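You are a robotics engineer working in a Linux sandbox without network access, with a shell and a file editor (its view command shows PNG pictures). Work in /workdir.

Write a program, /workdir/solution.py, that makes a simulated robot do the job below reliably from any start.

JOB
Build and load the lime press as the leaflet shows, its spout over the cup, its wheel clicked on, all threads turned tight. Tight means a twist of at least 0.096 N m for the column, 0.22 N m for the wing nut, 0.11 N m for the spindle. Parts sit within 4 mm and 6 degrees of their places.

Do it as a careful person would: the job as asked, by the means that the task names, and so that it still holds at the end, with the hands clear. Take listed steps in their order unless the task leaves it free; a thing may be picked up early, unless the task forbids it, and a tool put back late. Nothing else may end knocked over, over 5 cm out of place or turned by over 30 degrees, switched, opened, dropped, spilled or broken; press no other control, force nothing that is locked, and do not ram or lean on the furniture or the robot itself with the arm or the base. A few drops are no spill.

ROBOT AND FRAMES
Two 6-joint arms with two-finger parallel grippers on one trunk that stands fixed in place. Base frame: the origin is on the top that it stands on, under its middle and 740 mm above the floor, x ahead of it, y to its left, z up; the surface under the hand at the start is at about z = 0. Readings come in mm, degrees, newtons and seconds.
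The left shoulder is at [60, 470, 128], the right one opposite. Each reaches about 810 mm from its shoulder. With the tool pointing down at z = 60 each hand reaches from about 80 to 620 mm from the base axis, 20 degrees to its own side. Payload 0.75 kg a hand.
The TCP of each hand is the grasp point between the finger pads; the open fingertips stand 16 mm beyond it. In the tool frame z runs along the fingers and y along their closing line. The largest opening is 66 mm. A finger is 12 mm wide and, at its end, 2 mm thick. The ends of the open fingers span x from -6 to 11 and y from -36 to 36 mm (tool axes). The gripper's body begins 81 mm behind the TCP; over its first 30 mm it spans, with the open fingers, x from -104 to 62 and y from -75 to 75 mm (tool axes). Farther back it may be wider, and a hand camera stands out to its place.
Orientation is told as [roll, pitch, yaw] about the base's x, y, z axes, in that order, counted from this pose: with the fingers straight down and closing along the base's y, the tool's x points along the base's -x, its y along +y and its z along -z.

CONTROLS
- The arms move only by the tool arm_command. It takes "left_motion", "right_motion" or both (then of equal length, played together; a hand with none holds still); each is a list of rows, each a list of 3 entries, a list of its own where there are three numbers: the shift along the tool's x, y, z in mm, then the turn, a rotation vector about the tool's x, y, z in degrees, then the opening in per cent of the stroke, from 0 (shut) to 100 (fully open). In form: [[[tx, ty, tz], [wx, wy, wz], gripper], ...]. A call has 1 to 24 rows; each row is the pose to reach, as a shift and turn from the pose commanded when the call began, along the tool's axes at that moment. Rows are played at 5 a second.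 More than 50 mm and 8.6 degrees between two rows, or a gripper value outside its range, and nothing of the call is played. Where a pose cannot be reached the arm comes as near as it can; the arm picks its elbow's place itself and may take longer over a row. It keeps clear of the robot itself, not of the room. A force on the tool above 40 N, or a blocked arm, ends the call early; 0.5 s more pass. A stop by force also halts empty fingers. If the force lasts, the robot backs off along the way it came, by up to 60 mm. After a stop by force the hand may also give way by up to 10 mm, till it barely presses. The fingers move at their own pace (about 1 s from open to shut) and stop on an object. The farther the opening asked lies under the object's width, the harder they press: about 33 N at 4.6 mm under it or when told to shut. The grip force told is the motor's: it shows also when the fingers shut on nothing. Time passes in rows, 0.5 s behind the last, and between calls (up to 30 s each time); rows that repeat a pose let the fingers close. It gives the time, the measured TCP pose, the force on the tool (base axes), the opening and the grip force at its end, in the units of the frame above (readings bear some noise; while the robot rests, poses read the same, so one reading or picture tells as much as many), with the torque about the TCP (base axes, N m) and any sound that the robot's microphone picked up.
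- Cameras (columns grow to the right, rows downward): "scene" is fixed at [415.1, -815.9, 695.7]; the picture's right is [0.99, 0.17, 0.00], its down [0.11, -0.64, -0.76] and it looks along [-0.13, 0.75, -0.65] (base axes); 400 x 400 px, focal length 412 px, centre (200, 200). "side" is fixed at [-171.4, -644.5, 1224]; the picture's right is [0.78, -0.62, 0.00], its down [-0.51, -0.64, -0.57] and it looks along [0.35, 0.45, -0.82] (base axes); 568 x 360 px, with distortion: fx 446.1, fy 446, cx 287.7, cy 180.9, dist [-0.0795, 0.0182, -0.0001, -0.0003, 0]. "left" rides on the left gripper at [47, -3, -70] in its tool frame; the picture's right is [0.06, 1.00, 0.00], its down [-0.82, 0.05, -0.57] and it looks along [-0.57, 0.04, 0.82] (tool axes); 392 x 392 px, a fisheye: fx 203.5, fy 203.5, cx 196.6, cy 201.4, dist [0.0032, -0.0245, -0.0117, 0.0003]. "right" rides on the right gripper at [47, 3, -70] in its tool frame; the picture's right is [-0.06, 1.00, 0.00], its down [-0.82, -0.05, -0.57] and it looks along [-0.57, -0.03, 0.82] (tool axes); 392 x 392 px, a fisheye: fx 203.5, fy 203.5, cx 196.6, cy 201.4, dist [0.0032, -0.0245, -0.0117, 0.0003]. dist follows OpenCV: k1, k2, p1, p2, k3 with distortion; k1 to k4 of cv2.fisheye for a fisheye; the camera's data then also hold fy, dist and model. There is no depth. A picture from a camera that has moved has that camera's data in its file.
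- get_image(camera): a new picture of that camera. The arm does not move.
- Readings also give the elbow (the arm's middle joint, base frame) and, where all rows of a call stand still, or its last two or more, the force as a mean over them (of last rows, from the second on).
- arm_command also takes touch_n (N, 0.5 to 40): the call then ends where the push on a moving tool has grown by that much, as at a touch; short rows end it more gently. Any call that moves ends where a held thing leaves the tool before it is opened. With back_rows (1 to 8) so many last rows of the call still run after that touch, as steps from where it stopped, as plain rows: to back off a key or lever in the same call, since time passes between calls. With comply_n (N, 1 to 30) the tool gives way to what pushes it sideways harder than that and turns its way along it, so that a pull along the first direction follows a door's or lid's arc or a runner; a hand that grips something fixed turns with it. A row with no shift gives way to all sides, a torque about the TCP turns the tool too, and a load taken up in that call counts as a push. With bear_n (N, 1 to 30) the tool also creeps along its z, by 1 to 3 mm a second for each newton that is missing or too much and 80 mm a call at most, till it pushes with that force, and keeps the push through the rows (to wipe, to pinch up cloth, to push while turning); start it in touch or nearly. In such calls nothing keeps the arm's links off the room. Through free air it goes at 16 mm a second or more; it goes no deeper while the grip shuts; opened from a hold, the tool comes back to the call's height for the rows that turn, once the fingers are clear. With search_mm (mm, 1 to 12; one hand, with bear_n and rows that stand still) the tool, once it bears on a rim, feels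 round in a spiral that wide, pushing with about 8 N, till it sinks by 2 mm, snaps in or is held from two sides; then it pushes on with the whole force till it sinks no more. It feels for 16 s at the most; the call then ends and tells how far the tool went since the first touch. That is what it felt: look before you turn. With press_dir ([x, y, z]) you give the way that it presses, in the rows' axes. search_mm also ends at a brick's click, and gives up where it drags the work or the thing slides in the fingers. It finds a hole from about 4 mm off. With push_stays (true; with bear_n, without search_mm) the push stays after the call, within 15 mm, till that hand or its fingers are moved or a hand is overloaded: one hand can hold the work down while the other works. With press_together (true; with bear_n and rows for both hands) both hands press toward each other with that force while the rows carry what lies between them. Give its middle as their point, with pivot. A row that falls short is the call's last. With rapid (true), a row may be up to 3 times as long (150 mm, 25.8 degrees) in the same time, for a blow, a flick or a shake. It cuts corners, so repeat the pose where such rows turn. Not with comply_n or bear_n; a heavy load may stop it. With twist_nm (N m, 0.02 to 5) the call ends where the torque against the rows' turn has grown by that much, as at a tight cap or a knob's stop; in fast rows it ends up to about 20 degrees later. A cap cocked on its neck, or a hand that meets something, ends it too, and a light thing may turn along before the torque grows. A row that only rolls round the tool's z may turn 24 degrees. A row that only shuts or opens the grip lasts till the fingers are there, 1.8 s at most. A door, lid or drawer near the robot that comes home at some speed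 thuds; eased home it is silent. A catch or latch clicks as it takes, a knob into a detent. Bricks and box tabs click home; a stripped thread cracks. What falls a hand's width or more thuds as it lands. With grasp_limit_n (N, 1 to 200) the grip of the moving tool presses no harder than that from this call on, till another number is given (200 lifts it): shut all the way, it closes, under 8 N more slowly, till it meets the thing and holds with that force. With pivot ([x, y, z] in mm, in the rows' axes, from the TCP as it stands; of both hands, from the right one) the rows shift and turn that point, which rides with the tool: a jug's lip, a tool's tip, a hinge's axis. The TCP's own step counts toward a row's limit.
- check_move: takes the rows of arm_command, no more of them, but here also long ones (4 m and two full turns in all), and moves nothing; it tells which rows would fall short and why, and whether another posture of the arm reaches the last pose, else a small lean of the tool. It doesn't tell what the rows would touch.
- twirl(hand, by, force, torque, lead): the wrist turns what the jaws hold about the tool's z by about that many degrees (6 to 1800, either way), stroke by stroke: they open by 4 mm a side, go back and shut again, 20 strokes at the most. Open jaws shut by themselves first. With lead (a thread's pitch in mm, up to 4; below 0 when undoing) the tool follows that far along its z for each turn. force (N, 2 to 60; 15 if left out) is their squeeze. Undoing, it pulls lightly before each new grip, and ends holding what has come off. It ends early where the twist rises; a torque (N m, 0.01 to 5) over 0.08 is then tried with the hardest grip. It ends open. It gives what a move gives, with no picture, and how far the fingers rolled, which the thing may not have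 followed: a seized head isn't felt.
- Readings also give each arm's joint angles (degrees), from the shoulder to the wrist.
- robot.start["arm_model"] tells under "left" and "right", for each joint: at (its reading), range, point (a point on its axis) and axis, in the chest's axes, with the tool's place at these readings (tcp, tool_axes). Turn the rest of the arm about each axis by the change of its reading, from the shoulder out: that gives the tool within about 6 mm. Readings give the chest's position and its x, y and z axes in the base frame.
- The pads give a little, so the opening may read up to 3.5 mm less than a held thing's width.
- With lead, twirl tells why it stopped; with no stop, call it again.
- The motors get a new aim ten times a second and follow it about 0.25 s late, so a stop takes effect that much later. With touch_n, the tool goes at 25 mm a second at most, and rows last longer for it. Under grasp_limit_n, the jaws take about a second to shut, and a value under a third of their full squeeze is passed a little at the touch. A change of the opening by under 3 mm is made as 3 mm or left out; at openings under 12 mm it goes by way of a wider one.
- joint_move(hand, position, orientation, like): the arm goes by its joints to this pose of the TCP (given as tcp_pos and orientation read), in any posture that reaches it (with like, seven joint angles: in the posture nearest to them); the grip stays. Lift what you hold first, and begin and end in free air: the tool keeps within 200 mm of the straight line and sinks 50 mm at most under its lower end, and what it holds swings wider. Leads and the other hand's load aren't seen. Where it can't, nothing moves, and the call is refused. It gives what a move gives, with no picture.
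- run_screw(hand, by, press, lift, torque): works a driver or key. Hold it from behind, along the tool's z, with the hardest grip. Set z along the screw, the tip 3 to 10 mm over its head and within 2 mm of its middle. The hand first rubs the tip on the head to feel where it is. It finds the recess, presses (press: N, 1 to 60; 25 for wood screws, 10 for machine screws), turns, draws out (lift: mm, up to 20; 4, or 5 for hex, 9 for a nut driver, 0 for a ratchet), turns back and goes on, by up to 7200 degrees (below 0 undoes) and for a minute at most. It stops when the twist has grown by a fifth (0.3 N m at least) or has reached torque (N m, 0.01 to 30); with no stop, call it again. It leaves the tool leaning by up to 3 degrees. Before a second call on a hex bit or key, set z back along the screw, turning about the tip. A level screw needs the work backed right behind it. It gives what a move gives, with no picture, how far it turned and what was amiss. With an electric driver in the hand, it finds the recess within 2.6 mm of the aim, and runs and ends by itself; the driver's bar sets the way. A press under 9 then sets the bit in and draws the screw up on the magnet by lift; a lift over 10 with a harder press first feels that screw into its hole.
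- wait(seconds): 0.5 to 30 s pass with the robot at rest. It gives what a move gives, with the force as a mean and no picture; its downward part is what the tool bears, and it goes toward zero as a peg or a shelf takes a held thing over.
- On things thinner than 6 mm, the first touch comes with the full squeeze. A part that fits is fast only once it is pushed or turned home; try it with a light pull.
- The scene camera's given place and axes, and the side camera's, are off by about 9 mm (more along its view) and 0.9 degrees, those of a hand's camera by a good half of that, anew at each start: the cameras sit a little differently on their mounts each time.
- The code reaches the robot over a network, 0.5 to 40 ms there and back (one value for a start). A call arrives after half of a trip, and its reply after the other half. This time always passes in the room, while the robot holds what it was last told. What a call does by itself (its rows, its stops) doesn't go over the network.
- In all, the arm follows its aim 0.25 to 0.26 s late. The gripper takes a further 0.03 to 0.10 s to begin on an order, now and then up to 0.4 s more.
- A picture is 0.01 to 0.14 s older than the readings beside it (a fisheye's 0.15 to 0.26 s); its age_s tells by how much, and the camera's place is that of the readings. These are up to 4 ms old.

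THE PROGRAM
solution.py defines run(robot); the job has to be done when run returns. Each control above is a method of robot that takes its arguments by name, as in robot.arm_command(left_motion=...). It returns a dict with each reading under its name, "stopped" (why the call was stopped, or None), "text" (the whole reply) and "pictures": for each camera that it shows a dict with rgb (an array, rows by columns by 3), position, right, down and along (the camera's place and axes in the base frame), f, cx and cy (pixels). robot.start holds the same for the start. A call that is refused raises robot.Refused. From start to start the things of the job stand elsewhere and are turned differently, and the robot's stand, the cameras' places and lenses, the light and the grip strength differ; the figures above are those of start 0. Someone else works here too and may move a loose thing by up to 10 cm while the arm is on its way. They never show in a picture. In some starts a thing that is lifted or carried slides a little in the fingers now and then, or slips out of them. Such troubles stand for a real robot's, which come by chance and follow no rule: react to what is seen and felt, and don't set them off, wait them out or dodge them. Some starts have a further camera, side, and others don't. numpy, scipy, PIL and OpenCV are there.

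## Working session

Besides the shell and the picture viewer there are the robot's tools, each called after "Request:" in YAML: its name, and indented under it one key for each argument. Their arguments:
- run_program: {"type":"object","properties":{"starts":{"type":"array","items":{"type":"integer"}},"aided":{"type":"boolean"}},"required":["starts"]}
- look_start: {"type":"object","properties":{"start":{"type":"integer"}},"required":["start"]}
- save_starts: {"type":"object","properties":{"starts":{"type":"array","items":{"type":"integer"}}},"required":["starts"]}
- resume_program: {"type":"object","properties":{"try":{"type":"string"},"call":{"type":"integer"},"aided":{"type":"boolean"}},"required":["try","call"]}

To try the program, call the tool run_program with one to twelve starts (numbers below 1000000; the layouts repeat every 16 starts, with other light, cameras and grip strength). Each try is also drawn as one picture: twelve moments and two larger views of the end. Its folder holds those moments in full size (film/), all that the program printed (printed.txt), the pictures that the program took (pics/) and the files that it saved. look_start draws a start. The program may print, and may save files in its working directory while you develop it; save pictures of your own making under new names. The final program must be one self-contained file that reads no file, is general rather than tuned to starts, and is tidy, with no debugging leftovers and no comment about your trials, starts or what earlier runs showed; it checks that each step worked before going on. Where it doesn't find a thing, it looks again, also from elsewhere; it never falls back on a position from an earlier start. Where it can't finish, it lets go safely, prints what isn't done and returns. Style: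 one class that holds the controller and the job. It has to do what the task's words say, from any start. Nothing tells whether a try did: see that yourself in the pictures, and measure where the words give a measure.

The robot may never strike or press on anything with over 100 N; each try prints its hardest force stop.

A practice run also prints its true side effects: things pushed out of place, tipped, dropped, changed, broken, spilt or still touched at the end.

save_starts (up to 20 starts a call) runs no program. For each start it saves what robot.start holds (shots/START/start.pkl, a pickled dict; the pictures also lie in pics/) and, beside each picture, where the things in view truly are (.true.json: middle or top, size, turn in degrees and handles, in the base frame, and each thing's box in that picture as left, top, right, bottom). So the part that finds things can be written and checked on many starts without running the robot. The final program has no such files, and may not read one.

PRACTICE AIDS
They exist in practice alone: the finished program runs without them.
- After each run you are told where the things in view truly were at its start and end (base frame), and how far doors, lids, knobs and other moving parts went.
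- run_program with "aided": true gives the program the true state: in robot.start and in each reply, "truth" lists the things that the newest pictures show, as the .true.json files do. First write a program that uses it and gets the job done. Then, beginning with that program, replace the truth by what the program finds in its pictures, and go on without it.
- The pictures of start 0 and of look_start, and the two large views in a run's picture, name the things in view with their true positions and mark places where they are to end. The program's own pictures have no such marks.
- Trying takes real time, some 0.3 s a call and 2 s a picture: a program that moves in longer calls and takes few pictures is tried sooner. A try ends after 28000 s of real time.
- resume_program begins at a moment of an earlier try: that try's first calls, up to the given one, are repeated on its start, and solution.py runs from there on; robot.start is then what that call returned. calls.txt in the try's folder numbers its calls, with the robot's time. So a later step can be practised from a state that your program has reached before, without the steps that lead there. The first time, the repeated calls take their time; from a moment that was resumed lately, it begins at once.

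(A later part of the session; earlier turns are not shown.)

```bash
cd /workdir && cat src/c_parts.py src/d_search.py
```

```text
# ---------------------------------------------------------------- the parts (origin under the middle)

def shape(*solids, rims=(), hollow=None, cue=None, mark=None, period=0, lies=None, rests=()):
    """hollow: radius, floor and top of a well. cue: the material that shows on the solid mark (or on all).

    period: the turn about z after which it looks the same, 0 if round. lies: its tilt when on its side.
    rests: for bright steel, the tilts and heights of its middle at which it can lie on the table and the boards.
    """
    height, solids[0].hollow = max(body.high[2] for body in solids), hollow
    return Data(solids=solids, rims=rims, hollow=hollow, cue=cue, marks=[mark] if mark else solids, period=period,
                lies=lies, rests=rests, height=height, middle=Z * height / 2)


def wing(side):
    rim = ((7.5, 1), (13.3, 3.2), (19.5, 11.5), (18.6, 17.8), (15.2, 20.6), (10.5, 18), (7.3, 10))
    return solid([[side * x, y, z] for x, z in rim for y in (-1.6, 1.6)])


PLATE_TOP, RING_AT, PRESS_AT, STUD_SPAN, STUD_TOP = 18.0, -45.1, 22.9, 70.0, 34.0
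PEDESTAL = cylinder(30, PLATE_TOP, 60, (PRESS_AT, 0))
STUDS = [cylinder(3.7, PLATE_TOP, STUD_TOP, (PRESS_AT, side * STUD_SPAN)) for side in (1, -1)]
PLATE = box((-76.6, 76.6), (-99.1, 99.1), (10.6, PLATE_TOP))
BASE = shape(box((-78, 78), (-100, 100), (0, PLATE_TOP)), PEDESTAL, cylinder(27, PLATE_TOP, 25, (RING_AT, 0)), *STUDS)
LEAFLET = shape(solid([[x, y, z] for x, z in ((182, 0), (332, 260), (420, 0), (420, 260)) for y in (-232, 228)]))
BLOCK_HOLE = np.array([101.0, -60.0, 41.0])
BLOCK = shape(box((-19.4, 19.4), (-19.4, 19.4), (-31, 0)),
              rims=[circle(6.3, 0), circle(27.4, 0, count=4) @ turn(Z * 45)])
TRAY = shape(box((-135, 135), (-120, 120), (0, 10)), solid(BLOCK.solids[0].corners + BLOCK_HOLE),
             *(box((8, 52), (y - 4, y + 4), (10, 22)) for y in (-45, 45)),
             *(cylinder(4, 10, 25, (x, 88)) for x in (-95, -35)), cue="tray")
TABLE = box((-900, 900), (-900, 900), (-50, 0))
COLUMN_PLACES = np.array([[100.0, 85.0, 10.0], [100.0, 25.0, 10.0]])
BOARD = shape(box((-135, 135), (-120, 120), (0, 10)), cue="white")

SHAPES = {
    "cup": shape(cylinder(21.9, 0, 36), rims=[circle(21.9, 36), circle(18.9, 36)], cue="blue", mark=cylinder(21, 20, 36)),
    "pan": shape(cylinder(41.9, 8.3, 27), cylinder(33, 0, 8.3), box((38, 59.5), (-6.2, 6.2), (11, 18.6)),
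                 rims=[circle(41.5, 27)], hollow=(41.1, 11.2, 27), cue="grey", period=360),
    "disc": shape(cylinder(25.3, 1.5, 8), rims=[circle(4.6, 8)], cue="black"),
    "basket": shape(cylinder(29.2, 0, 62), rims=[circle(28.8, 62)], hollow=(27.6, 0, 62), cue="grey",
                    mark=cylinder(29, 45, 62)),
    "lime": shape(cylinder(22.6, 0, 12), rims=[circle(20.7, 12)], cue="green"),
    "plunger": shape(cylinder(25.3, 0.5, 10), cylinder(8.7, 10, 56), rims=[circle(8.7, 56)], cue="wood",
                     mark=cylinder(25, 6, 14)),
    "column": shape(cylinder(9.6, 0, 138.5), cylinder(3.9, 138.5, 167), rims=[circle(9.6, 138.5)], cue="steel",
                    mark=cylinder(9.6, 136, 144), lies=90, rests=((90, 9.6), (90, 19.6), (85, 15), (95, 15))),
    "crossbar": shape(box((-88, 88), (-15, 15), (0, 12)), cylinder(11.9, 12, 18), cue="red", period=180,
                      rims=[circle(6.7, 18), *(circle(4.4, 12, (x, 0)) for x in (-STUD_SPAN, STUD_SPAN))]),
    "washer": shape(cylinder(11, 0, 3), rims=[circle(4.85, 3)], cue="steel"),
    "nut": shape(cylinder(7.8, 0, 9.6), wing(1), wing(-1), cue="brass", period=180, lies=90),
    "spindle": shape(cylinder(5.8, 0, 50), cylinder(14, 50, 66), cylinder(5.6, 66, 78), cue="steel", lies=81,
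                     rests=((81, 12), (81, 22), (69, 19), (93.5, 15.3))),
    "wheel": shape(solid(circle(28, 0), circle(28, 17), circle(26.3, 20), circle(22, 22)), cue="black"),
}


PAD = np.array([3.0, 0.0, 16.5])
ANY_SPIN, LEANS, STEEP_LEANS = range(0, 360, 15), (0, 10, -10, 20, -20, 30, -30, 38, 46), (48, 56, 64, 75, 90, -48, -56, -64)


def grips(point, width, depth, squeeze=200, spins=ANY_SPIN, leans=LEANS, gap=16, cost=0):
    """Tool poses in a part's axes that hold it at a point, with the fingertips reaching depth beyond it."""
    return [Data(tool=pose(point - axes @ (PAD - Z * depth), axes), point=point, lean=lean, width=width, squeeze=squeeze,
                 opening=min(OPEN, width + gap), cost=cost + 0.25 * abs(lean))
            for spin in spins for lean in leans for axes in [tool_axes(spin, lean)]]


GRIPS = {
    "cup": grips(Z * 27, 43.8, 11, squeeze=9),
    "pan": [grip for at in range(50, 320, 20)
            for grip in grips(turn(Z * at) @ [41.2, 0, 22], 1.6, 6, spins=(at + 90, at - 90), leans=LEANS[:7], gap=20)],
    "disc": grips(Z * 5.5, 50.6, 4, gap=12, leans=LEANS[:8]),
    "basket": grips(Z * 50, 58.4, 11, squeeze=20),
    "lime": grips(Z * 9, 45.2, 4, squeeze=5, leans=LEANS[:8]),
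    "plunger": grips(Z * 49, 17.4, 8),
    "column": grips(Z * 126, 19.2, 13, leans=LEANS + STEEP_LEANS[:5]),
    "crossbar": grips(Z * 6.5, 30, 6, spins=(0, 180)),
    "washer": grips(Z * 1.5, 22, 3.5),
    "nut": (grips(Z * 5.5, 15.6, 4, spins=(0, 180))
            + grips(Z * 13, 39, 4.5, spins=(90, 270), leans=LEANS + STEEP_LEANS, gap=12)),
    "spindle": grips(Z * 58, 28, 8, leans=LEANS + STEEP_LEANS) + grips(Z * 38, 11.6, 4, leans=(64, 75, 90), gap=12, cost=40),
    "wheel": grips(Z * 12, 56, 8),
}


def base_edges(eye):
    """The edges at which the base's red falls off: round the plate, at the ring and at the studs."""
    plate = line_edges(hull(PLATE.corners, eye), PLATE.centre, eye, spacing=0.018)
    pieces = [plate[(np.abs(plate[:, 0, 0]) < 68) | (np.abs(plate[:, 0, 1]) < 90)]]
    out = circle(1, 0)
    along, near = np.cross(Z, out), out @ (eye - X * RING_AT) > 25
    for radius, side in ((24.0, -1), (26.7, 1)):
        points = X * RING_AT + out * radius + Z * (PLATE_TOP + 7.3 * (near == (side < 0)))[:, None]
        pieces.append(np.stack([points, points + 0.3 * along, points + 0.3 * side * out], 1))
    for stud in STUDS:
        edges = line_edges(hull(stud.corners, eye), stud.centre, eye)
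        pieces.append(np.stack([edges[:, 0], edges[:, 1], 2 * edges[:, 0] - edges[:, 2]], 1))
    edges = np.vstack(pieces)
    return edges[~hidden(edges[:, 0], eye, PEDESTAL)]


# ---------------------------------------------------------------- room that the hand needs

def lattice(xs, ys, zs, spacing=16):
    axes = [np.linspace(low, high, int((high - low) / spacing) + 2) for low, high in (xs, ys, zs)]
    points = np.array(list(itertools.product(*axes)))
    return points[((points == points.min(0)) | (points == points.max(0))).any(1)]


HAND_POINTS = np.vstack([lattice((-42, 24), (-76, 76), (-110, -76)), lattice((-104, -42), (-24, 24), (-145, -84)),
                         lattice((30, 62), (-12, 12), (-96, -70)), lattice((-30, 30), (-30, 30), (-200, -125), 25)])
FINGER_POINTS = np.vstack([lattice((back, front), (0, thick), (z, z + 0.01), 10)[::2] for z, back, front, thick in (
    (16.5, -1, 9, 2), (8, -4, 10, 4), (0, -7, 11, 7), (-12, -14, 12, 11), (-25, -22, 14, 14), (-40, -31, 17, 17),
    (-56, -40, 20, 19))])


def finger_points(width):
    right = FINGER_POINTS + Y * width / 2
    return np.vstack([right, right * [1, -1, 1]])


def surface_points(solids):
    points = []
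    for body in solids:
        corners = body.corners[::max(1, len(body.corners) // 20)]
        for edge in ConvexHull(corners).simplices[:, :2]:
            a, b = corners[edge]
            points.append(np.linspace(a, b, int(norm(a - b) / 14) + 2))
    return np.unique(np.round(np.vstack(points), 1), axis=0)


def distance_to(obstacles, points):
    """The least distance of the points from any of these (frame, solids), at most 60 mm."""
    least = 60.0
    for frame, solids in obstacles:
        local = (points - frame[:3, 3]) @ frame[:3, :3]
        for body in solids:
            near = local[((local > body.low - least) & (local < body.high + least)).all(1)]
            if len(near):
                gaps = (near @ body.faces[:, :3].T + body.faces[:, 3]).max(1)
                if body.hollow:
                    radius, floor, _ = body.hollow
                    gaps = np.maximum(gaps, np.minimum(radius - np.hypot(*near[:, :2].T), near[:, 2] - floor))
                least = min(least, gaps.min())
            if least < 0:
                return least
    return least


def distance_to_link(points, a, b):
    along = np.clip((points - a) @ (b - a) / norm(b - a) ** 2, 0, 1)
    return np.linalg.norm(points - a - along[:, None] * (b - a), axis=1).min()


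def site(on, position, entry, step=2.0, release=0.0, yaw=0, sink=3.0, push=9.0):
    """A seat on a part (or on the base), entered at the height entry; the hand lets go at the height release.

    The hand aims up to push past the entry. The load is in when it has sunk by sink; else it is tried a step aside.
    """
    return Data(on=on, at=pose(position, turn(Z * yaw)), entry=entry, step=step, release=release, sink=sink, push=push)


# How a threaded part is held (height on it, depth of the fingertips, width, opening, squeeze), its thread
# (pitch, most strokes), the rise of torque that tells its end and the torque, over the wrist's friction, that is tight.
THREADS = {
    "column": Data(height=126, depth=13, width=19.2, opening=31, squeeze=16, pitch=1.25, strokes=16, notice=0.06, tight=0.12),
    "nut": Data(height=6, depth=3, width=15.6, opening=50, squeeze=200, pitch=1.25, strokes=22, notice=0.07, tight=0.31),
    "spindle": Data(height=58, depth=7, width=28, opening=40, squeeze=14, pitch=5, strokes=18, notice=0.08, tight=0.19),
}


# ---------------------------------------------------------------- finding parts in pictures

def ramp(values, low, high):
    return np.clip((values - low) / (high - low), 0, 1)


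def white_of(views):
    """The colour of a white-grey surface in a camera's pictures, from its least warm bright pixels."""
    colours = np.log(np.vstack([view.rgb[view.blocked == 0] for view in views]) + 4.0)
    level = np.percentile(colours[:, 1], 75)
    colours = colours[(colours[:, 1] > np.median(colours[:, 1])) & (colours.max(1) < np.log(250))]
    warmth = colours[:, 0] - colours[:, 2]
    white = np.median(colours[warmth <= np.percentile(warmth, 8)], 0)
    return np.clip(white - white[1], [-0.08, 0, -0.2], [0.13, 0, 0.05]) + level


def cue_images(rgb, white):
    """How much each pixel looks like each material."""
    logs = np.log(cv2.GaussianBlur(rgb.astype(np.float32), (0, 0), 0.6) + 4) - white.astype(np.float32)
    light = logs[..., 1]
    red, blue = logs[..., 0] - light, logs[..., 2] - light
    neutral = ramp(red - blue, 0.4, 0.24) * ramp(blue - red, 0.4, 0.25)
    brown = ramp(red - blue, 0.3, 0.45) * ramp(red + blue, 0.25, 0.15) * ramp(red, 0.05, 0.15)
    return dict(blue=ramp(blue - red, 0.2, 0.45), green=ramp(red, 0.06, -0.03) * ramp(blue, -0.2, -0.45),
                red=ramp(red + blue, 0.2, 0.45), brass=ramp(blue + 0.3 * red, -0.38, -0.6) * ramp(red, -0.02, 0.05),
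                black=neutral * ramp(light, -0.55, -0.9), steel=neutral * ramp(light, -1.5, -1.1),
                grey=neutral * ramp(light, -0.05, -0.3) * ramp(light, -1.5, -1.1),
                white=neutral * ramp(light, -0.4, -0.15), wood=brown * ramp(light, 0.0, -0.2) * ramp(red + blue, -0.04, -0.1),
                tray=brown * ramp(red + blue, -0.09, -0.04) * ramp(light, -0.05, -0.25))


GRID_STEP = 2.0
GRID = np.stack(np.meshgrid(np.arange(40, 640, GRID_STEP), np.arange(-600, 600, GRID_STEP), indexing="ij"), -1)


def plan_view(views, cue, height, window=np.s_[:]):
    """A cue on a level plane, as all views together show it, and how well each place is seen."""
    points = np.dstack([GRID[window], np.full(GRID[window].shape[:2], float(height))])
    total, seen = 0.0, 0.0
    for view in views:
        pixels, ray = project(view, points), view.camera[:3, 3] - points
        distance = np.linalg.norm(ray, axis=2)
        weight = (sample(view.blocked, pixels, 1) == 0) * ramp(ray[..., 2] / distance, 0.4, 1) ** 2 * (300 / distance) ** 2
        total, seen = total + weight * sample(view.cues[cue], pixels), seen + weight
    return (total / (seen + 1e-3)).astype(np.float32), seen


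def clear_sight(points, eye, obstacles):
    """Whether each point can be seen from the eye past these (frame, solids)."""
    clear = np.ones(len(points), bool)
    for frame, solids in obstacles:
        local, start = (points - frame[:3, 3]) @ frame[:3, :3], (eye - frame[:3, 3]) @ frame[:3, :3]
        low, high = np.minimum(local.min(0, initial=1e4), start), np.maximum(local.max(0, initial=-1e4), start)
        for body in solids:
            if (body.high > low).all() and (body.low < high).all():
                past = ~hidden(local + 2 * unit(start - local), start, body)
                if body.hollow:
                    radius, floor, top = body.hollow
                    at_top = local + (start - local) * ((top - local[:, 2]) / (start[2] - local[:, 2]))[:, None]
                    past |= (np.hypot(*at_top[:, :2].T) < radius) & (np.hypot(*local[:, :2].T) < radius) & (local[:, 2] > floor - 3)
                clear &= past
    return clear


def fit_part(form, guess, views, doubt, reaches, wobble=0.12, hiding=()):
    """Lays a shape on its edges in the views. doubt: how far the guess may be off (shift and turn)."""
    middle, gleams = place(guess, form.middle), form.rests and abs(guess[2, 2]) < 0.5
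    hiding = [(inverse(guess) @ frame, solids) for frame, solids in hiding]

    def frame_of(x):
        return moved(swung(guess, middle, x[3:6]), x[:3])

    def frames_of(x):
        frame = frame_of(x)
        return [pose(rotation=turn([*x[6 + 2 * index:][:2], 0])) @ inverse(view.camera) @ frame
                for index, view in enumerate(views)]

    def edges(eye):
        found = gleam(form, eye, guess[2, :3]) if gleams else outline(form, eye)
        clear = clear_sight(found[:, 0], eye, hiding)
        return found[clear] if clear.any() else found

    sights = [Data(lens=view.lens, image=grey_image(view.rgb) if gleams else view.image, blocked=view.blocked, edges=edges)
              for view in views]
    information = np.eye(6 + 2 * len(views)) / (wobble if len(views) > 1 else 0.01) ** 2
    information[:6, :6] = np.diag(np.asarray(doubt, float) ** -2) if np.ndim(doubt) == 1 else np.linalg.inv(doubt)
    result = fit(sights, frames_of, information, reaches)
    result.frame, result.doubt = frame_of(result.x), np.linalg.inv(result.information)[:6, :6]
    return result


def edges_met(view, field, edges, shifts):
    """How well edge samples, moved by each of the shifts, meet the edges of a view."""
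    along = unit(project(view, edges[:, 1]) - project(view, edges[:, 0]))
    direction = np.c_[along[:, 1] ** 2 - along[:, 0] ** 2, -2 * along[:, 0] * along[:, 1]]
    return (sample(field, project(view, edges[:, 0] + shifts[:, None])) * direction).sum((1, 2))


def best_shifts(form, guesses, views, span, hiding=(), count=3):
    """The frames near the guesses at which a shape's outline meets most edges; span is the range in x, y, z."""
    axes = [np.arange(-(half // 1.5), half // 1.5 + 1) * 1.5 for half in span]
    shifts = np.array(list(itertools.product(*axes)))
    scores = np.zeros((len(guesses), len(shifts)))
    for view in views:
        eye, field = view.camera[:3, 3], edge_field(view.image) * (view.blocked == 0)[..., None]
        for guess, score in zip(guesses, scores):
            edges = place(guess, outline(form, place(inverse(guess), eye), spacing=0.016))
            edges = edges[clear_sight(edges[:, 0], eye, hiding)]
            score += edges_met(view, field, edges, shifts) / (len(edges) + 20)
    found = []
    for _ in range(count):
        guess, shift = np.unravel_index(scores.argmax(), scores.shape)
        found.append(moved(guesses[guess], shifts[shift]))
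        scores[guess, np.linalg.norm(shifts - shifts[shift], axis=1) < 3.5] = -np.inf
    return found


def refit(form, guesses, views, span, tilt, hiding=(), wobble=0.12):
    """The best fit of a shape near any of the guesses; tilt is how far these may be turned out of level."""
    doubt = (2, 2, min(2.0, span[2] + 0.5), tilt, tilt, 6)
    fits = [fit_part(form, frame, views, doubt, (4, 2.5, 2) if tilt < 2 else (6, 4, 2.5, 2), wobble, hiding)
            for frame in best_shifts(form, guesses, views, span, hiding, 3 if len(guesses) == 1 else 6)]
    return max(fits, key=lambda result: result.support)


def aim_spout(form, frame, views, hiding=()):
    """Fits the pan anew after turning it so that its spout meets most edges."""
    guesses = [frame @ pose(rotation=turn(Z * yaw)) for yaw in np.arange(0, 360, 1.5)]
    scores = np.zeros(len(guesses))
    for view in views:
        field = edge_field(view.image) * (view.blocked == 0)[..., None]
        for index, guess in enumerate(guesses):
            eye = place(inverse(guess), view.camera[:3, 3])
            edges = line_edges(hull(form.solids[2].corners, eye), form.solids[2].centre, eye, spacing=0.006)
            edges = place(guess, edges[~hidden(edges[:, 0], eye, form.solids[0])])
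            scores[index] += edges_met(view, field, edges, np.zeros((1, 3)))[0]
    best = guesses[np.argmax(scores + 0.5 * (np.roll(scores, 1) + np.roll(scores, -1)))]
    return fit_part(form, best, views, (1, 1, 0.5, 0.3, 0.3, 2), (2.5, 2), hiding=hiding)


def lying_steel(form, frame, views, floors, hiding=(), span=13.5, yaws=range(0, 360, 8)):
    """The pose of a steel part on its side, found by its grey bands; floors are what it may lie on."""
    fields = [slope_field(grey_image(view.rgb)) * (view.blocked == 0)[..., None] for view in views]

    def match(guess, shifts):
        total = 0.0
        for view, field in zip(views, fields):
            eye = view.camera[:3, 3]
            edges = place(guess, gleam(form, place(inverse(guess), eye), guess[2, :3], 0.016))
            edges = edges[clear_sight(edges[:, 0], eye, hiding)]
            at = project(view, edges)
            inward = unit(at[:, 1] - at[:, 0])[:, ::-1] * [1, -1]
            inward *= np.sign(((at[:, 2] - at[:, 0]) * inward).sum(1, keepdims=True))
            total += (sample(field, project(view, edges[:, 0] + shifts[:, None])) * inward).sum((1, 2)) / (len(edges) + 10)
        return total / len(views)

    steps = np.arange(-span, span + 1, 1.5)
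    shifts, fits = np.array(list(itertools.product(steps, steps, [0]))), []
    for tilt, height in form.rests:
        middle = np.r_[place(frame, form.middle)[:2], height]
        guesses = [pose(middle - axes @ form.middle, axes) for yaw in yaws for axes in [turn(Z * yaw) @ turn(Y * tilt)]]
        scores = np.array([match(guess, shifts) for guess in guesses])
        guess, shift = np.unravel_index(scores.argmax(), scores.shape)
        result = fit_part(form, moved(guesses[guess], shifts[shift]), views, (2, 2, 0.7, 0.7, 0.7, 5), (4, 2.5, 2), hiding=hiding)
        points = place(result.frame, surface_points(form.solids))
        along = (points - result.frame[:3, 3]) @ result.frame[:3, 2] / form.height
        gaps = [abs(distance_to(floors, points[end])) for end in (along < 0.5, along > 0.5)]
        result.support = match(result.frame, np.zeros((1, 3)))[0] - 0.15 - 0.1 * ramp(max(gaps), 2, 5)
        fits.append(result)
    return max(fits, key=lambda result: result.support)


def levelled(form, frame):
    return pose(place(frame, form.middle) - form.middle, turn(Z * heading(frame[:3, 0])))


def rest_near(form, frame, views, floors, hiding=(), span=9):
    """The pose in which a loose part rests, found anew round an earlier estimate."""
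    middle, axis = place(frame, form.middle), frame[:3, 2]
    if abs(axis[2]) < 0.6 and form.rests:
        return lying_steel(form, frame, views, floors, hiding)
    if abs(axis[2]) < 0.6:
        rolls = (-16, 0, 16) if form.period else (0,)
        guesses = [swung(swung(frame, middle, axis * roll), middle, Z * yaw) for roll in rolls for yaw in range(0, 360, 15)]
        rough = best_shifts(form, guesses, views, (4.5, 4.5, 3), hiding, 4)
        return refit(form, rough + [frame], views, (span, span, 4.5), 6, hiding)
    if form.height > 100:
        return refit(form, [pose(middle - form.middle)], views, (span + 4, span + 4, 1.5), 0.4, hiding)
    level = levelled(form, frame)
    result = refit(form, [frame, level], views, (span, span, 6), 6, hiding)
    if result.support < 0.6:
        tipped = [swung(level, middle, turn(Z * side) @ X * 15) for side in range(0, 360, 45)]
        result = max(result, refit(form, tipped, views, (span + 4, span + 4, 7.5), 6, hiding), key=lambda each: each.support)
    flat = refit(form, [levelled(form, result.frame)], views, (3, 3, 3), 0.4, hiding)
    if flat.support > 0.9 * result.support:
        result = flat
    return aim_spout(form, result.frame, views, hiding) if form.period == 360 else result


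def colour_match(form, frame, views):
    """How much of a shape's own material the views show inside its outline."""
    values = []
    for view in views:
        inside = paint(np.zeros_like(view.blocked), view.lens, inverse(view.camera) @ frame, form.marks)
        values.append(view.cues[form.cue][(inside > 0) & (view.blocked == 0)])
    values = np.hstack(values)
    return float(values.mean()) if len(values) else 0.0


def find_patch(views, cue, height, closing, free=lambda point: True):
    """The frame of the largest oblong of a material, with x along its long side."""
    window = np.s_[::2, ::2]
    patch = (plan_view(views, cue, height, window)[0] > 0.45).astype(np.uint8)
    patch = cv2.morphologyEx(patch, cv2.MORPH_OPEN, np.ones((3, 3), np.uint8))
    patch = cv2.morphologyEx(patch, cv2.MORPH_CLOSE, np.ones((closing, closing), np.uint8))
    patch = cv2.morphologyEx(patch, cv2.MORPH_OPEN, np.ones((11, 11), np.uint8))
    count, labels = cv2.connectedComponents(patch)
    patches = [GRID[window][labels == label] for label in range(1, count)]
    patches = [points for points in patches if len(points) > 1000 and free(np.r_[points.mean(0), height])]
    if not patches:
        return None
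    points = max(patches, key=len)
    centre, size, yaw = cv2.minAreaRect(points.astype(np.float32))
    return pose([*centre, 0], turn(Z * (yaw + 90 * (size[0] < size[1]))))


def resting(form, tilt):
    """The shape on a floor at height 0, its middle over the origin; when tilted its top points along x."""
    axes = turn(Y * tilt) @ turn(Z * 90 * (tilt % 180 > 0))
    low = min((body.corners @ axes[2]).min() for body in form.solids)
    return pose(-axes @ form.middle * [1, 1, 0] - Z * low, axes)


def laid(form, frame, point, yaw):
    """A frame turned to a yaw and set to rest on a level floor, its middle over the point."""
    lying, axes = abs(frame[2, 2]) < 0.6, frame[:3, :3]
    axes = turn(Z * (yaw - heading(axes[:, 2 if lying else 0]))) @ axes
    axes = turn_onto(axes[:, 2], turn(Z * yaw) @ turn(Y * (form.lies if lying else 0)) @ Z) @ axes
    low = min((body.corners @ axes[2]).min() for body in form.solids)
    return pose(point - axes @ form.middle * [1, 1, 0] - Z * low, axes)


def likely_places(form, views, tilts):
    """Poses at which the shape's material stands out from its surroundings, as (contrast, frame)."""
    found, floor = [], 20 if form.height < 5 else 5
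    for tilt in tilts:
        rest = resting(form, tilt)
        marks = [place(rest, body.corners) for body in (form.solids if tilt else form.marks)]
        plan, seen = plan_view(views, form.cue, floor + np.vstack(marks)[:, 2].mean() + 2)
        period = 360 if tilt % 180 else form.period
        yaws = np.arange(0, period, 15) if period else [0]
        half = int(np.abs(np.vstack(marks)[:, :2]).max() / GRID_STEP) + 8
        scores = []
        for yaw in yaws:
            inside = np.zeros((2 * half + 1,) * 2, np.uint8)
            for mark in marks:
                cells = (mark @ turn(Z * yaw).T)[:, 1::-1] / GRID_STEP + half
                cv2.fillConvexPoly(inside, cv2.convexHull(np.round(cells * 4).astype(np.int32)), 1, shift=2)
            around = grown(inside, 5) - grown(inside, 1)
            scores.append(cv2.filter2D(plan, -1, inside / inside.sum() - around / around.sum(), borderType=cv2.BORDER_REPLICATE))
        score = np.max(scores, 0) * (seen > 0.15)
        for _ in range(14):
            cell = np.unravel_index(score.argmax(), score.shape)
            if score[cell] > 0.1:
                yaw = yaws[np.argmax([each[cell] for each in scores])]
                found.append((score[cell], pose([*GRID[cell], floor], turn(Z * yaw)) @ rest))
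            cv2.circle(score, (int(cell[1]), int(cell[0])), int(0.6 * half), 0, -1)
    return sorted(found, key=lambda entry: -entry[0])


def best_views(form, frame, views, count):
    """Those views that show most of a shape, and largest."""
    def worth(view):
        points = place(frame, np.vstack([body.corners for body in form.marks]))
        free = (sample(view.blocked, project(view, points), 1) == 0).mean()
        return free ** 2 / norm(points.mean(0) - view.camera[:3, 3]) if free > 0.4 else 0
    return [view for view in sorted(views, key=worth, reverse=True)[:count] if worth(view) > 0]


def sightings(form, views, tilts, free, floors, known):
    """Likely poses of a shape at free places, the best match first; known things are left out of the views."""
    masked = []
    for view in views:
        cover = np.zeros_like(view.blocked)
        for frame, solids in known:
            paint(cover, view.lens, inverse(view.camera) @ frame, solids)
        masked.append(Data(**{**vars(view), "blocked": view.blocked | grown(cover, 2)}))
    found = []
    places = [entry for entry in likely_places(form, masked, tilts) if free(place(entry[1], form.middle))]
    for contrast, frame in places[:8]:
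        showing = best_views(form, frame, masked, 3)
        if not showing:
            continue
        if form.rests and abs(frame[2, 2]) < 0.6:
            yaws = heading(frame[:3, 2]) + np.array([-10, 0, 10, 170, 180, 190])
            result = lying_steel(form, frame, showing, floors, span=15, yaws=yaws)
        else:
            result = refit(form, [frame], showing, (9, 9, 7.5), 2 if form.height > 100 else 7, wobble=0.25)
        if free(place(result.frame, form.middle)):
            found.append(Data(frame=result.frame, match=contrast + 1.5 * result.support, contrast=contrast, support=result.support))
    return sorted(found, key=lambda entry: -entry.match)
```

```bash
cd /workdir && cat src/m_motion.py src/n_sight.py src/o_stock.py
```

```text
class Trouble(Exception):
    """A step has not come out as it should."""


ARM_DOUBT = np.array([1.2, 0.7, 0.7, 2, 2, 2, 4, 4, 5, 0.5, 0.5, 0.5])
POSTURE_DOUBT = 0.1
STOCK = ("crossbar", "column", "column", "cup", "lime", "lime", "plunger", "wheel", "disc", "pan", "basket", "nut", "nut",
         "washer", "washer", "spindle")


class LimePress:
    def __init__(self, robot):
        self.robot = robot
        self.reply = robot.start
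        self.arms = {}
        for index, hand in enumerate(HANDS):
            picture = robot.start["pictures"][hand]
            left, _, right = np.linalg.svd(np.array([picture[key] for key in ("right", "down", "along")]).T)
            self.arms[hand] = Data(
                name=hand, side=1 - 2 * index, errors=slice(12 * index, 12 * index + 12),
                shoulder=np.round(robot.start["chest position"]) + robot.start["arm_model"][hand]["point"][1],
                lens=Data(f=picture["f"], centre=np.array([picture["cx"], picture["cy"]]), dist=picture["dist"]),
                mount=inverse(self.read_pose(hand)) @ pose(picture["position"], left @ right),
                play=np.zeros(6), white=None, local=np.zeros(6), opening=OPEN, load=None, hold=None, grip=None)
        self.errors = np.zeros(27)
        self.doubt = np.diag(np.r_[ARM_DOUBT, ARM_DOUBT, 15, 15, 4] ** 2)
        self.base_guess = self.busy = None
        self.clicked = self.started = False
        self.boards, self.parts = {}, []

    # ------------------------------------------------------------ where the arms are

    def read_pose(self, hand):
        roll, pitch, yaw = self.reply[hand + "_orientation"]
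        return pose(self.reply[hand + "_tcp_pos"], turn(Z * yaw) @ turn(Y * pitch) @ turn(X * roll) @ DOWN)

    def read_joints(self, arm):
        return joints_for(arm.shoulder, self.read_pose(arm.name))

    def offsets(self, arm):
        return self.errors[arm.errors][:6] + arm.local

    def joints(self, arm):
        return self.read_joints(arm) + self.offsets(arm)

    def tool(self, arm):
        return forward(arm.shoulder, self.joints(arm))

    def width(self, arm):
        return self.reply[arm.name + "_grip_width"]

    def base(self, errors=None):
        x, y, yaw = (self.errors if errors is None else errors)[24:]
        return nudged(self.base_guess, np.array([x, y, 0, 0, 0, yaw]))

    # ------------------------------------------------------------ moving

    def send(self, arm, rows, **options):
        rows = [[row[:3, 3].tolist(), turn_vector(row[:3, :3]).tolist(), arm.opening / OPEN * 100] for row in rows]
        self.reply = self.robot.arm_command(**{arm.name + "_motion": rows}, **options)
        self.clicked |= any(sound in str(self.reply.get("heard")) for sound in ("snap", "click"))
        if arm.load and (self.width(arm) < arm.grip.width - 4.5 or "left the tool" in str(self.reply["stopped"])):
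            self.lose(arm)
        return not self.reply["stopped"] and "out of reach" not in self.reply["text"]

    def lose(self, arm):
        """Notes that the load has fallen, somewhere under the hand."""
        part, middle = arm.load, place(self.tool(arm) @ arm.hold, arm.load.shape.middle)
        part.frame, part.fallen, part.lost = pose([*middle[:2], 5]), True, True
        arm.load = arm.hold = None
        arm.play = -sag(arm.shoulder, self.read_joints(arm))
        raise Trouble(f"the {part.kind} has slipped out of the fingers")

    def run_joints(self, arm, track, contact=False, **options):
        """Follows joint angles, leading each joint by its sag and by the play that friction causes."""
        last, play = self.read_joints(arm), arm.play
        aims = [forward(arm.shoulder, last + sag(arm.shoulder, last) + play)]
        limit = 3 if options.get("rapid") else 1
        for q in np.array(track) - self.offsets(arm):
            play = play + (np.sign(q - last) * JOINT_PLAY - play) * ramp(np.abs(q - last), 0.015, 0.045)
            last, aim = q, q + sag(arm.shoulder, q) + play
            before = aims[-1]
            step = difference(forward(arm.shoulder, aim), before)
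            count = int(max(norm(step[:3]) / 49, norm(step[3:]) / 8.4) / limit) + 1
            aims += [nudged(before, step * (index + 1) / count) for index in range(count)]
        for first in range(0, len(aims) - 1, 24):
            arrived = self.send(arm, [inverse(aims[first]) @ row for row in aims[first + 1:first + 25]], **options)
            if not arrived:
                break
        now = self.read_joints(arm)
        lead = aim - now - sag(arm.shoulder, now)
        if not arrived:
            arm.play = -sag(arm.shoulder, now) if self.reply["stopped"] else np.zeros(6)
        else:
            arm.play = lead if contact else np.clip(lead, -1.15 * JOINT_PLAY, 1.15 * JOINT_PLAY)
        return arrived

    def paced(self, arm, joints_at, pace, ease=True):
        """Rows along a way, none longer than pace, the last ones shorter."""
        samples = [forward(arm.shoulder, joints_at(part)) for part in np.linspace(0, 1, 9)]
        steps = np.array([difference(b, a) for a, b in zip(samples, samples[1:])])
        count = 8 * max(np.linalg.norm(steps[:, :3], axis=1).max() / pace,
                        np.linalg.norm(steps[:, 3:], axis=1).max() / min(15.0, pace / 3))
        parts = list(np.linspace(0, 1, int(count) + 2)[1:])
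        if ease:
            parts[-1:] = [1 - 0.4 / len(parts), 1 - 0.12 / len(parts), 1]
        return [joints_at(part) for part in parts]

    def slide(self, arm, goal, pace=20.0, **options):
        """Moves the tool on a straight line."""
        start = self.tool(arm)
        step = difference(goal, start)
        track = self.paced(arm, lambda part: joints_for(arm.shoulder, nudged(start, step * part)), pace)
        return self.run_joints(arm, track, **options)

    def grip(self, arm, width, **options):
        arm.opening = float(np.clip(width, 0, OPEN))
        self.send(arm, [np.eye(4)], **options)

    # ------------------------------------------------------------ finding a way

    def obstacles(self, without=()):
        found = [(part.frame, part.shape.solids) for part in [*self.boards.values(), *self.parts]
                 if part.frame is not None and not any(part is other for other in without)]
        if self.base_guess is not None:
            found += [(self.base(), BASE.solids + LEAFLET.solids)]
        return found

    def clearance(self, arm, q, obstacles, carried):
        """The room around the hand, the forearm and the carried points (tool axes) at these joint angles."""
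        elbow, wrist, _, tool = arm_frames(arm.shoulder, q)
        points = place(tool, np.vstack([HAND_POINTS, carried]))
        forearm = np.linspace(wrist, elbow, 20) - Z * 32
        beside, above = np.linalg.norm(points[:, :2] - arm.shoulder[:2], axis=1) - 100, points[:, 2] - 80
        own = min(np.hypot(beside.clip(0), above.clip(0)).min() - 5, distance_to_link(points, arm.shoulder, elbow) - 35)
        return min(distance_to(obstacles, np.vstack([points, forearm])), points[:, 2].min(), own)

    def allowed(self, arm, tool):
        """Asks the robot whether it lets the arm come so near to its own body."""
        if norm((tool[:3, 3] - arm.shoulder)[:2]) > 330:
            return True
        q = joints_for(arm.shoulder, tool) - self.offsets(arm)
        row = inverse(self.read_pose(arm.name)) @ forward(arm.shoulder, q + sag(arm.shoulder, q))
        rows = [[row[:3, 3].tolist(), turn_vector(row[:3, :3]).tolist(), 100]]
        return "no clear posture" not in self.robot.check_move(**{arm.name + "_motion": rows})["text"]

    def carried_points(self, arm):
        points = finger_points(self.width(arm))
        return np.vstack([points, place(arm.hold, surface_points(arm.load.shape.solids))]) if arm.load else points

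    def travel(self, arm, goal, pace=48.0):
        """Takes the hand to a pose by the shortest of several arches that leaves room all round."""
        if self.busy not in (None, arm):
            self.park(self.busy)
        self.busy, arm.local = arm, np.zeros(6)
        obstacles, carried = self.obstacles([arm.load]), self.carried_points(arm)
        ends = self.joints(arm), joints_for(arm.shoulder, goal)
        frames = [forward(arm.shoulder, q) for q in ends]

        def raised(frame, height, pull):
            inward = unit((arm.shoulder - frame[:3, 3]) * [1, 1, 0])
            pull = min(pull, max(0.0, norm((arm.shoulder - frame[:3, 3])[:2]) - 280))
            frame = moved(frame, Z * max(0.0, height - frame[2, 3]) + inward * pull)
            for _ in range(20):
                if norm(frame[:3, 3] - HAND_LENGTH * frame[:3, 2] - arm.shoulder) < 597:
                    break
                frame = moved(frame, inward * 8)
            return np.clip(joints_for(arm.shoulder, frame), *JOINT_LIMITS)

        def length(a, b):
            return max(norm(forward(arm.shoulder, a)[:3, 3] - forward(arm.shoulder, b)[:3, 3]),
                       2.5 * np.abs(a - b).max())

        wanted = [min(30.0, self.clearance(arm, q, obstacles, carried)) - 1.5 for q in ends]
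        lowest = min(frame[2, 3] for frame in frames)
        routes = [list(ends)] + [[ends[0], *(raised(frame, height, pull) for frame in frames), ends[1]]
                                 for height in lowest + np.array([20, 50, 90, 130, 180, 240]) for pull in (0, 70, 160)]
        best, best_cost = None, np.inf
        for total, route in sorted(((sum(map(length, r, r[1:])), r) for r in routes), key=lambda entry: entry[0]):
            cost, gone = total, 0.0
            for a, b in zip(route, route[1:]):
                span = length(a, b)
                count = int(span / 14) + 1
                for part in (np.arange(count) + 0.5) / count:
                    if cost >= best_cost:
                        break
                    at = gone + part * span
                    need = min(30.0, wanted[0] + 0.15 * at, wanted[1] + 0.15 * (total - at))
                    room = self.clearance(arm, a + part * (b - a), obstacles, carried)
                    cost += 0.5 * max(0.0, need - room) ** 2 + 3000 * (room < min(4.0, need))
                gone += span
            if cost < best_cost:
                best, best_cost = route, cost
        if best_cost > 3000:
            raise Trouble(f"the {arm.name} arm finds no free way")
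        track = []
        for a, b in zip(best, best[1:]):
            if b is best[-1] or length(a, b) > 1:
                track += self.paced(arm, lambda part: a + part * (b - a), pace, ease=b is best[-1])
        if not self.run_joints(arm, track, rapid=True) and norm(self.tool(arm)[:3, 3] - goal[:3, 3]) > 12:
            raise Trouble(f"the {arm.name} arm has been stopped on its way")

    def facing(self, arm, azimuth, radius, height, lean=0.0, roll=0.0):
        """A pose given from the arm's shoulder, with the azimuth counted towards the other arm."""
        yaw = -arm.side * azimuth
        position = arm.shoulder * [1, 1, 0] + turn(Z * yaw) @ [radius, 0, height]
        return pose(position, tool_axes(yaw + roll, lean))

    def park(self, arm):
        self.travel(arm, self.facing(arm, 10, 270, 230))
        self.busy = None

    # ------------------------------------------------------------ looking

    def look(self, arm):
        self.reply = self.robot.wait(seconds=0.5)
        rgb = self.robot.get_image(camera=arm.name)["pictures"][arm.name]["rgb"]
        view = Data(arm=arm, lens=arm.lens, rgb=rgb, image=colour_image(rgb), joints=self.read_joints(arm),
                    width=self.width(arm), local=arm.local)
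        if arm.white is not None:
            view.cues = cue_images(rgb, arm.white)
        return self.aligned(view)

    def camera(self, view, errors, local):
        own = errors[view.arm.errors]
        return forward(view.arm.shoulder, view.joints + own[:6] + local) @ nudged(view.arm.mount, own[6:])

    def aligned(self, view):
        """Brings a view's camera pose and the mask of its own gripper up to date."""
        view.camera = self.camera(view, self.errors, view.local)
        view.mount = nudged(view.arm.mount, self.errors[view.arm.errors][6:])
        view.blocked = grown(gripper_mask(view.lens, view.mount, view.width, view.rgb.shape[:2]), 3)
        return view

    def learn_mount(self, arm, views):
        """Finds how the camera sits on the gripper from the outlines of the fingers."""
        sights = [Data(lens=arm.lens, image=dark_image(view.rgb), blocked=0 * view.blocked,
                       edges=lambda eye, width=view.width: finger_edges(width)) for view in views]
        prior = np.diag(ARM_DOUBT[6:] ** -2)
        result = fit(sights, lambda x: [inverse(nudged(arm.mount, x))] * len(views), prior, (30, 20, 12, 6, 3, 2))
        if result.support > 0.4:
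            own = slice(arm.errors.start + 6, arm.errors.stop)
            self.errors[own] = result.x
            self.doubt[own, own] = np.linalg.inv(result.information) + np.diag([0.2, 0.2, 0.5, 0.1, 0.1, 0.1]) ** 2

    def learn_from_base(self, view, reaches=(6, 4, 2.5), hiding=()):
        """Refines the errors of the arm and the place of the base from the base's edges in a view."""
        blocked = self.aligned(view).blocked.copy()
        for frame, solids in hiding:
            paint(blocked, view.lens, inverse(view.camera) @ frame, solids)
        information = np.eye(33) / POSTURE_DOUBT ** 2
        information[:27, :27] = np.linalg.inv(self.doubt)

        def frames_of(x):
            errors = self.errors + x[:27]
            return [inverse(self.camera(view, errors, x[27:])) @ self.base(errors)]

        sight = Data(lens=view.lens, image=red_image(view.rgb), blocked=grown(blocked, 3), edges=base_edges)
        result = fit([sight], frames_of, information, reaches)
        if result.count < 30 or result.support < 0.45:
            return False
        self.errors = self.errors + result.x[:27]
        self.doubt = np.linalg.inv(result.information)[:27, :27]
        view.local = result.x[27:]
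        self.aligned(view)
        for part in self.parts:
            if part.seat is not None:
                part.frame = self.base() @ part.seat
        return True

    def survey(self, arm, shift=0):
        """Views of the arm's half of the table."""
        views = []
        stops = ((48, 440, 8), (46, 290, 0), (14, 290, 0), (20, 440, 5))
        for azimuth, radius, lean in stops:
            self.travel(arm, self.facing(arm, azimuth + shift, radius, 245, lean))
            views.append(self.look(arm))
        return views

    def look_round(self, shift):
        return [view for arm in self.arms.values() for view in self.survey(arm, shift)]

    def viewpoint(self, target, yaw, lean, distance):
        """The tool pose that shows a point at this distance from the camera, clear of the fingers."""
        axes = tool_axes(yaw, lean)
        return pose(target - axes @ ([47, 0, -70] + distance * unit([-0.3, 0, 1])), axes)

    def calibrate(self):
        """Looks the table over, finds the base and learns from it how far the arms' readings are off."""
        left, right = self.arms.values()
        views = []
        for arm in (left, right):
            own = self.survey(arm)
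            self.learn_mount(arm, own)
            arm.white = white_of([self.aligned(view) for view in own])
            for view in own:
                view.cues = cue_images(view.rgb, arm.white)
            views += own
        self.place_base(views)
        for arm in (right, left):
            for roll, lean, distance in ((0, 12, 300), (55, 10, 280), (0, 30, 300)):
                views.append(self.view_base(arm, roll, lean, distance, 225))
            self.park(arm)
        for view in views[:8]:
            self.learn_from_base(view, (10, 6, 4, 2.5))
        return [self.aligned(view) for view in views]

    def find_base_again(self, arm):
        """Looks at the base from farther off and, where it has been moved, takes up its new place."""
        views = []
        for roll in (0, 40, -40):
            views.append(self.view_base(arm, roll, 15, 330, 280))
            if views[-1].fitted:
                return
        self.place_base(views)
        for view in views:
            self.learn_from_base(view, (22, 14, 8, 5, 3, 2.5), self.in_view(None))

    def place_base(self, views):
        """Takes a first guess of the base's place from its red plate."""
        patch = find_patch(views, "red", PLATE_TOP, 4)
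        if patch is None:
            raise Trouble("the base is not to be seen")
        self.base_guess = pose(patch[:3, 3], turn(Z * wrap(heading(patch[:3, 1]), 180)))
        self.errors[24:], self.doubt[24:], self.doubt[:, 24:] = 0, 0, 0
        self.doubt[24:, 24:] = np.diag([15, 15, 4]) ** 2

    def view_base(self, arm, roll, lean, distance, lowest):
        middle = place(self.base(), [0, 0, PLATE_TOP])
        azimuth = heading(middle - arm.shoulder)
        goal = self.viewpoint(middle, azimuth - arm.side * roll, lean, distance)
        goal = moved(goal, Z * max(0.0, lowest - goal[2, 3]))
        while reach_to_spare(arm.shoulder, goal) < 5 and norm((goal[:3, 3] - arm.shoulder)[:2]) > 350:
            goal = moved(goal, turn(Z * azimuth) @ X * -10)
        self.travel(arm, goal)
        view = self.look(arm)
        view.fitted = self.learn_from_base(view, (22, 14, 8, 5, 3, 2.5), self.in_view(None) if self.started else ())
        return view

    # ------------------------------------------------------------ finding the parts

    def take_stock(self, views):
        """Notes where the boards and all parts lie."""
        for kind, form, closing in (("board", BOARD, 4), ("tray", TRAY, 11)):
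            patch = find_patch(views, form.cue, 10, closing, self.is_free)
            if patch is not None:
                guesses = [patch @ pose(rotation=turn(Z * yaw)) for yaw in (0, 90, 180, 270)]
                fits = [fit_part(form, guess, best_views(form, guess, views, 4), (10, 10, 0.3, 0.1, 0.1, 4),
                                 (12, 8, 4, 2.5), 0.25) for guess in guesses]
                self.boards[kind] = Data(frame=max(fits, key=lambda result: result.support).frame, shape=form)
        for kind in STOCK:
            part = Data(kind=kind, shape=SHAPES[kind], frame=None, seat=None, misses=[], failures=[], fallen=False, lost=False, retried=False)
            self.parts.append(part)
            part.frame = next(iter(self.spot(part, views)), None)

    def is_free(self, point, part=None):
        """Whether a loose part may lie here: not under the leaflet, within the press or within another part."""
        x, y, _ = place(inverse(self.base()), point)
        others = [(other.frame, other.shape.solids) for other in self.parts if other is not part and other.frame is not None]
        return (not (x > 186 and abs(y) < 212 + 35 * (x > 200)) and distance_to(others + [(self.base(), BASE.solids)], point[None]) > 3
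                and all(norm(point[:2] - arm.shoulder[:2]) > 105 for arm in self.arms.values())
                and point[0] > 70 and abs(point[1]) < 570
                and not (part and any(norm(point - miss) < 15 for miss in part.misses)))

    def spot(self, part, views):
        """The free places at which the views may show a part, the likeliest first."""
        if not views:
            return []
        form = part.shape
        known = self.obstacles([part] + [board for kind, board in self.boards.items() if kind == "tray" or form.cue != "steel"])
        tilts = (form.lies,) if part.kind == "spindle" else (0, form.lies) if form.lies and (part.fallen or part.kind == "nut") else (0,)
        found = sightings(form, views, tilts, lambda point: self.is_free(point, part), self.floors()[0], known)
        frames = [entry.frame for entry in found]
        if part.kind == "column" and "tray" in self.boards:
            stands = [pose(point) for point in place(self.boards["tray"].frame, COLUMN_PLACES)]
            frames = [frame for frame in stands if self.is_free(place(frame, form.middle), part)] + frames
        return frames
```

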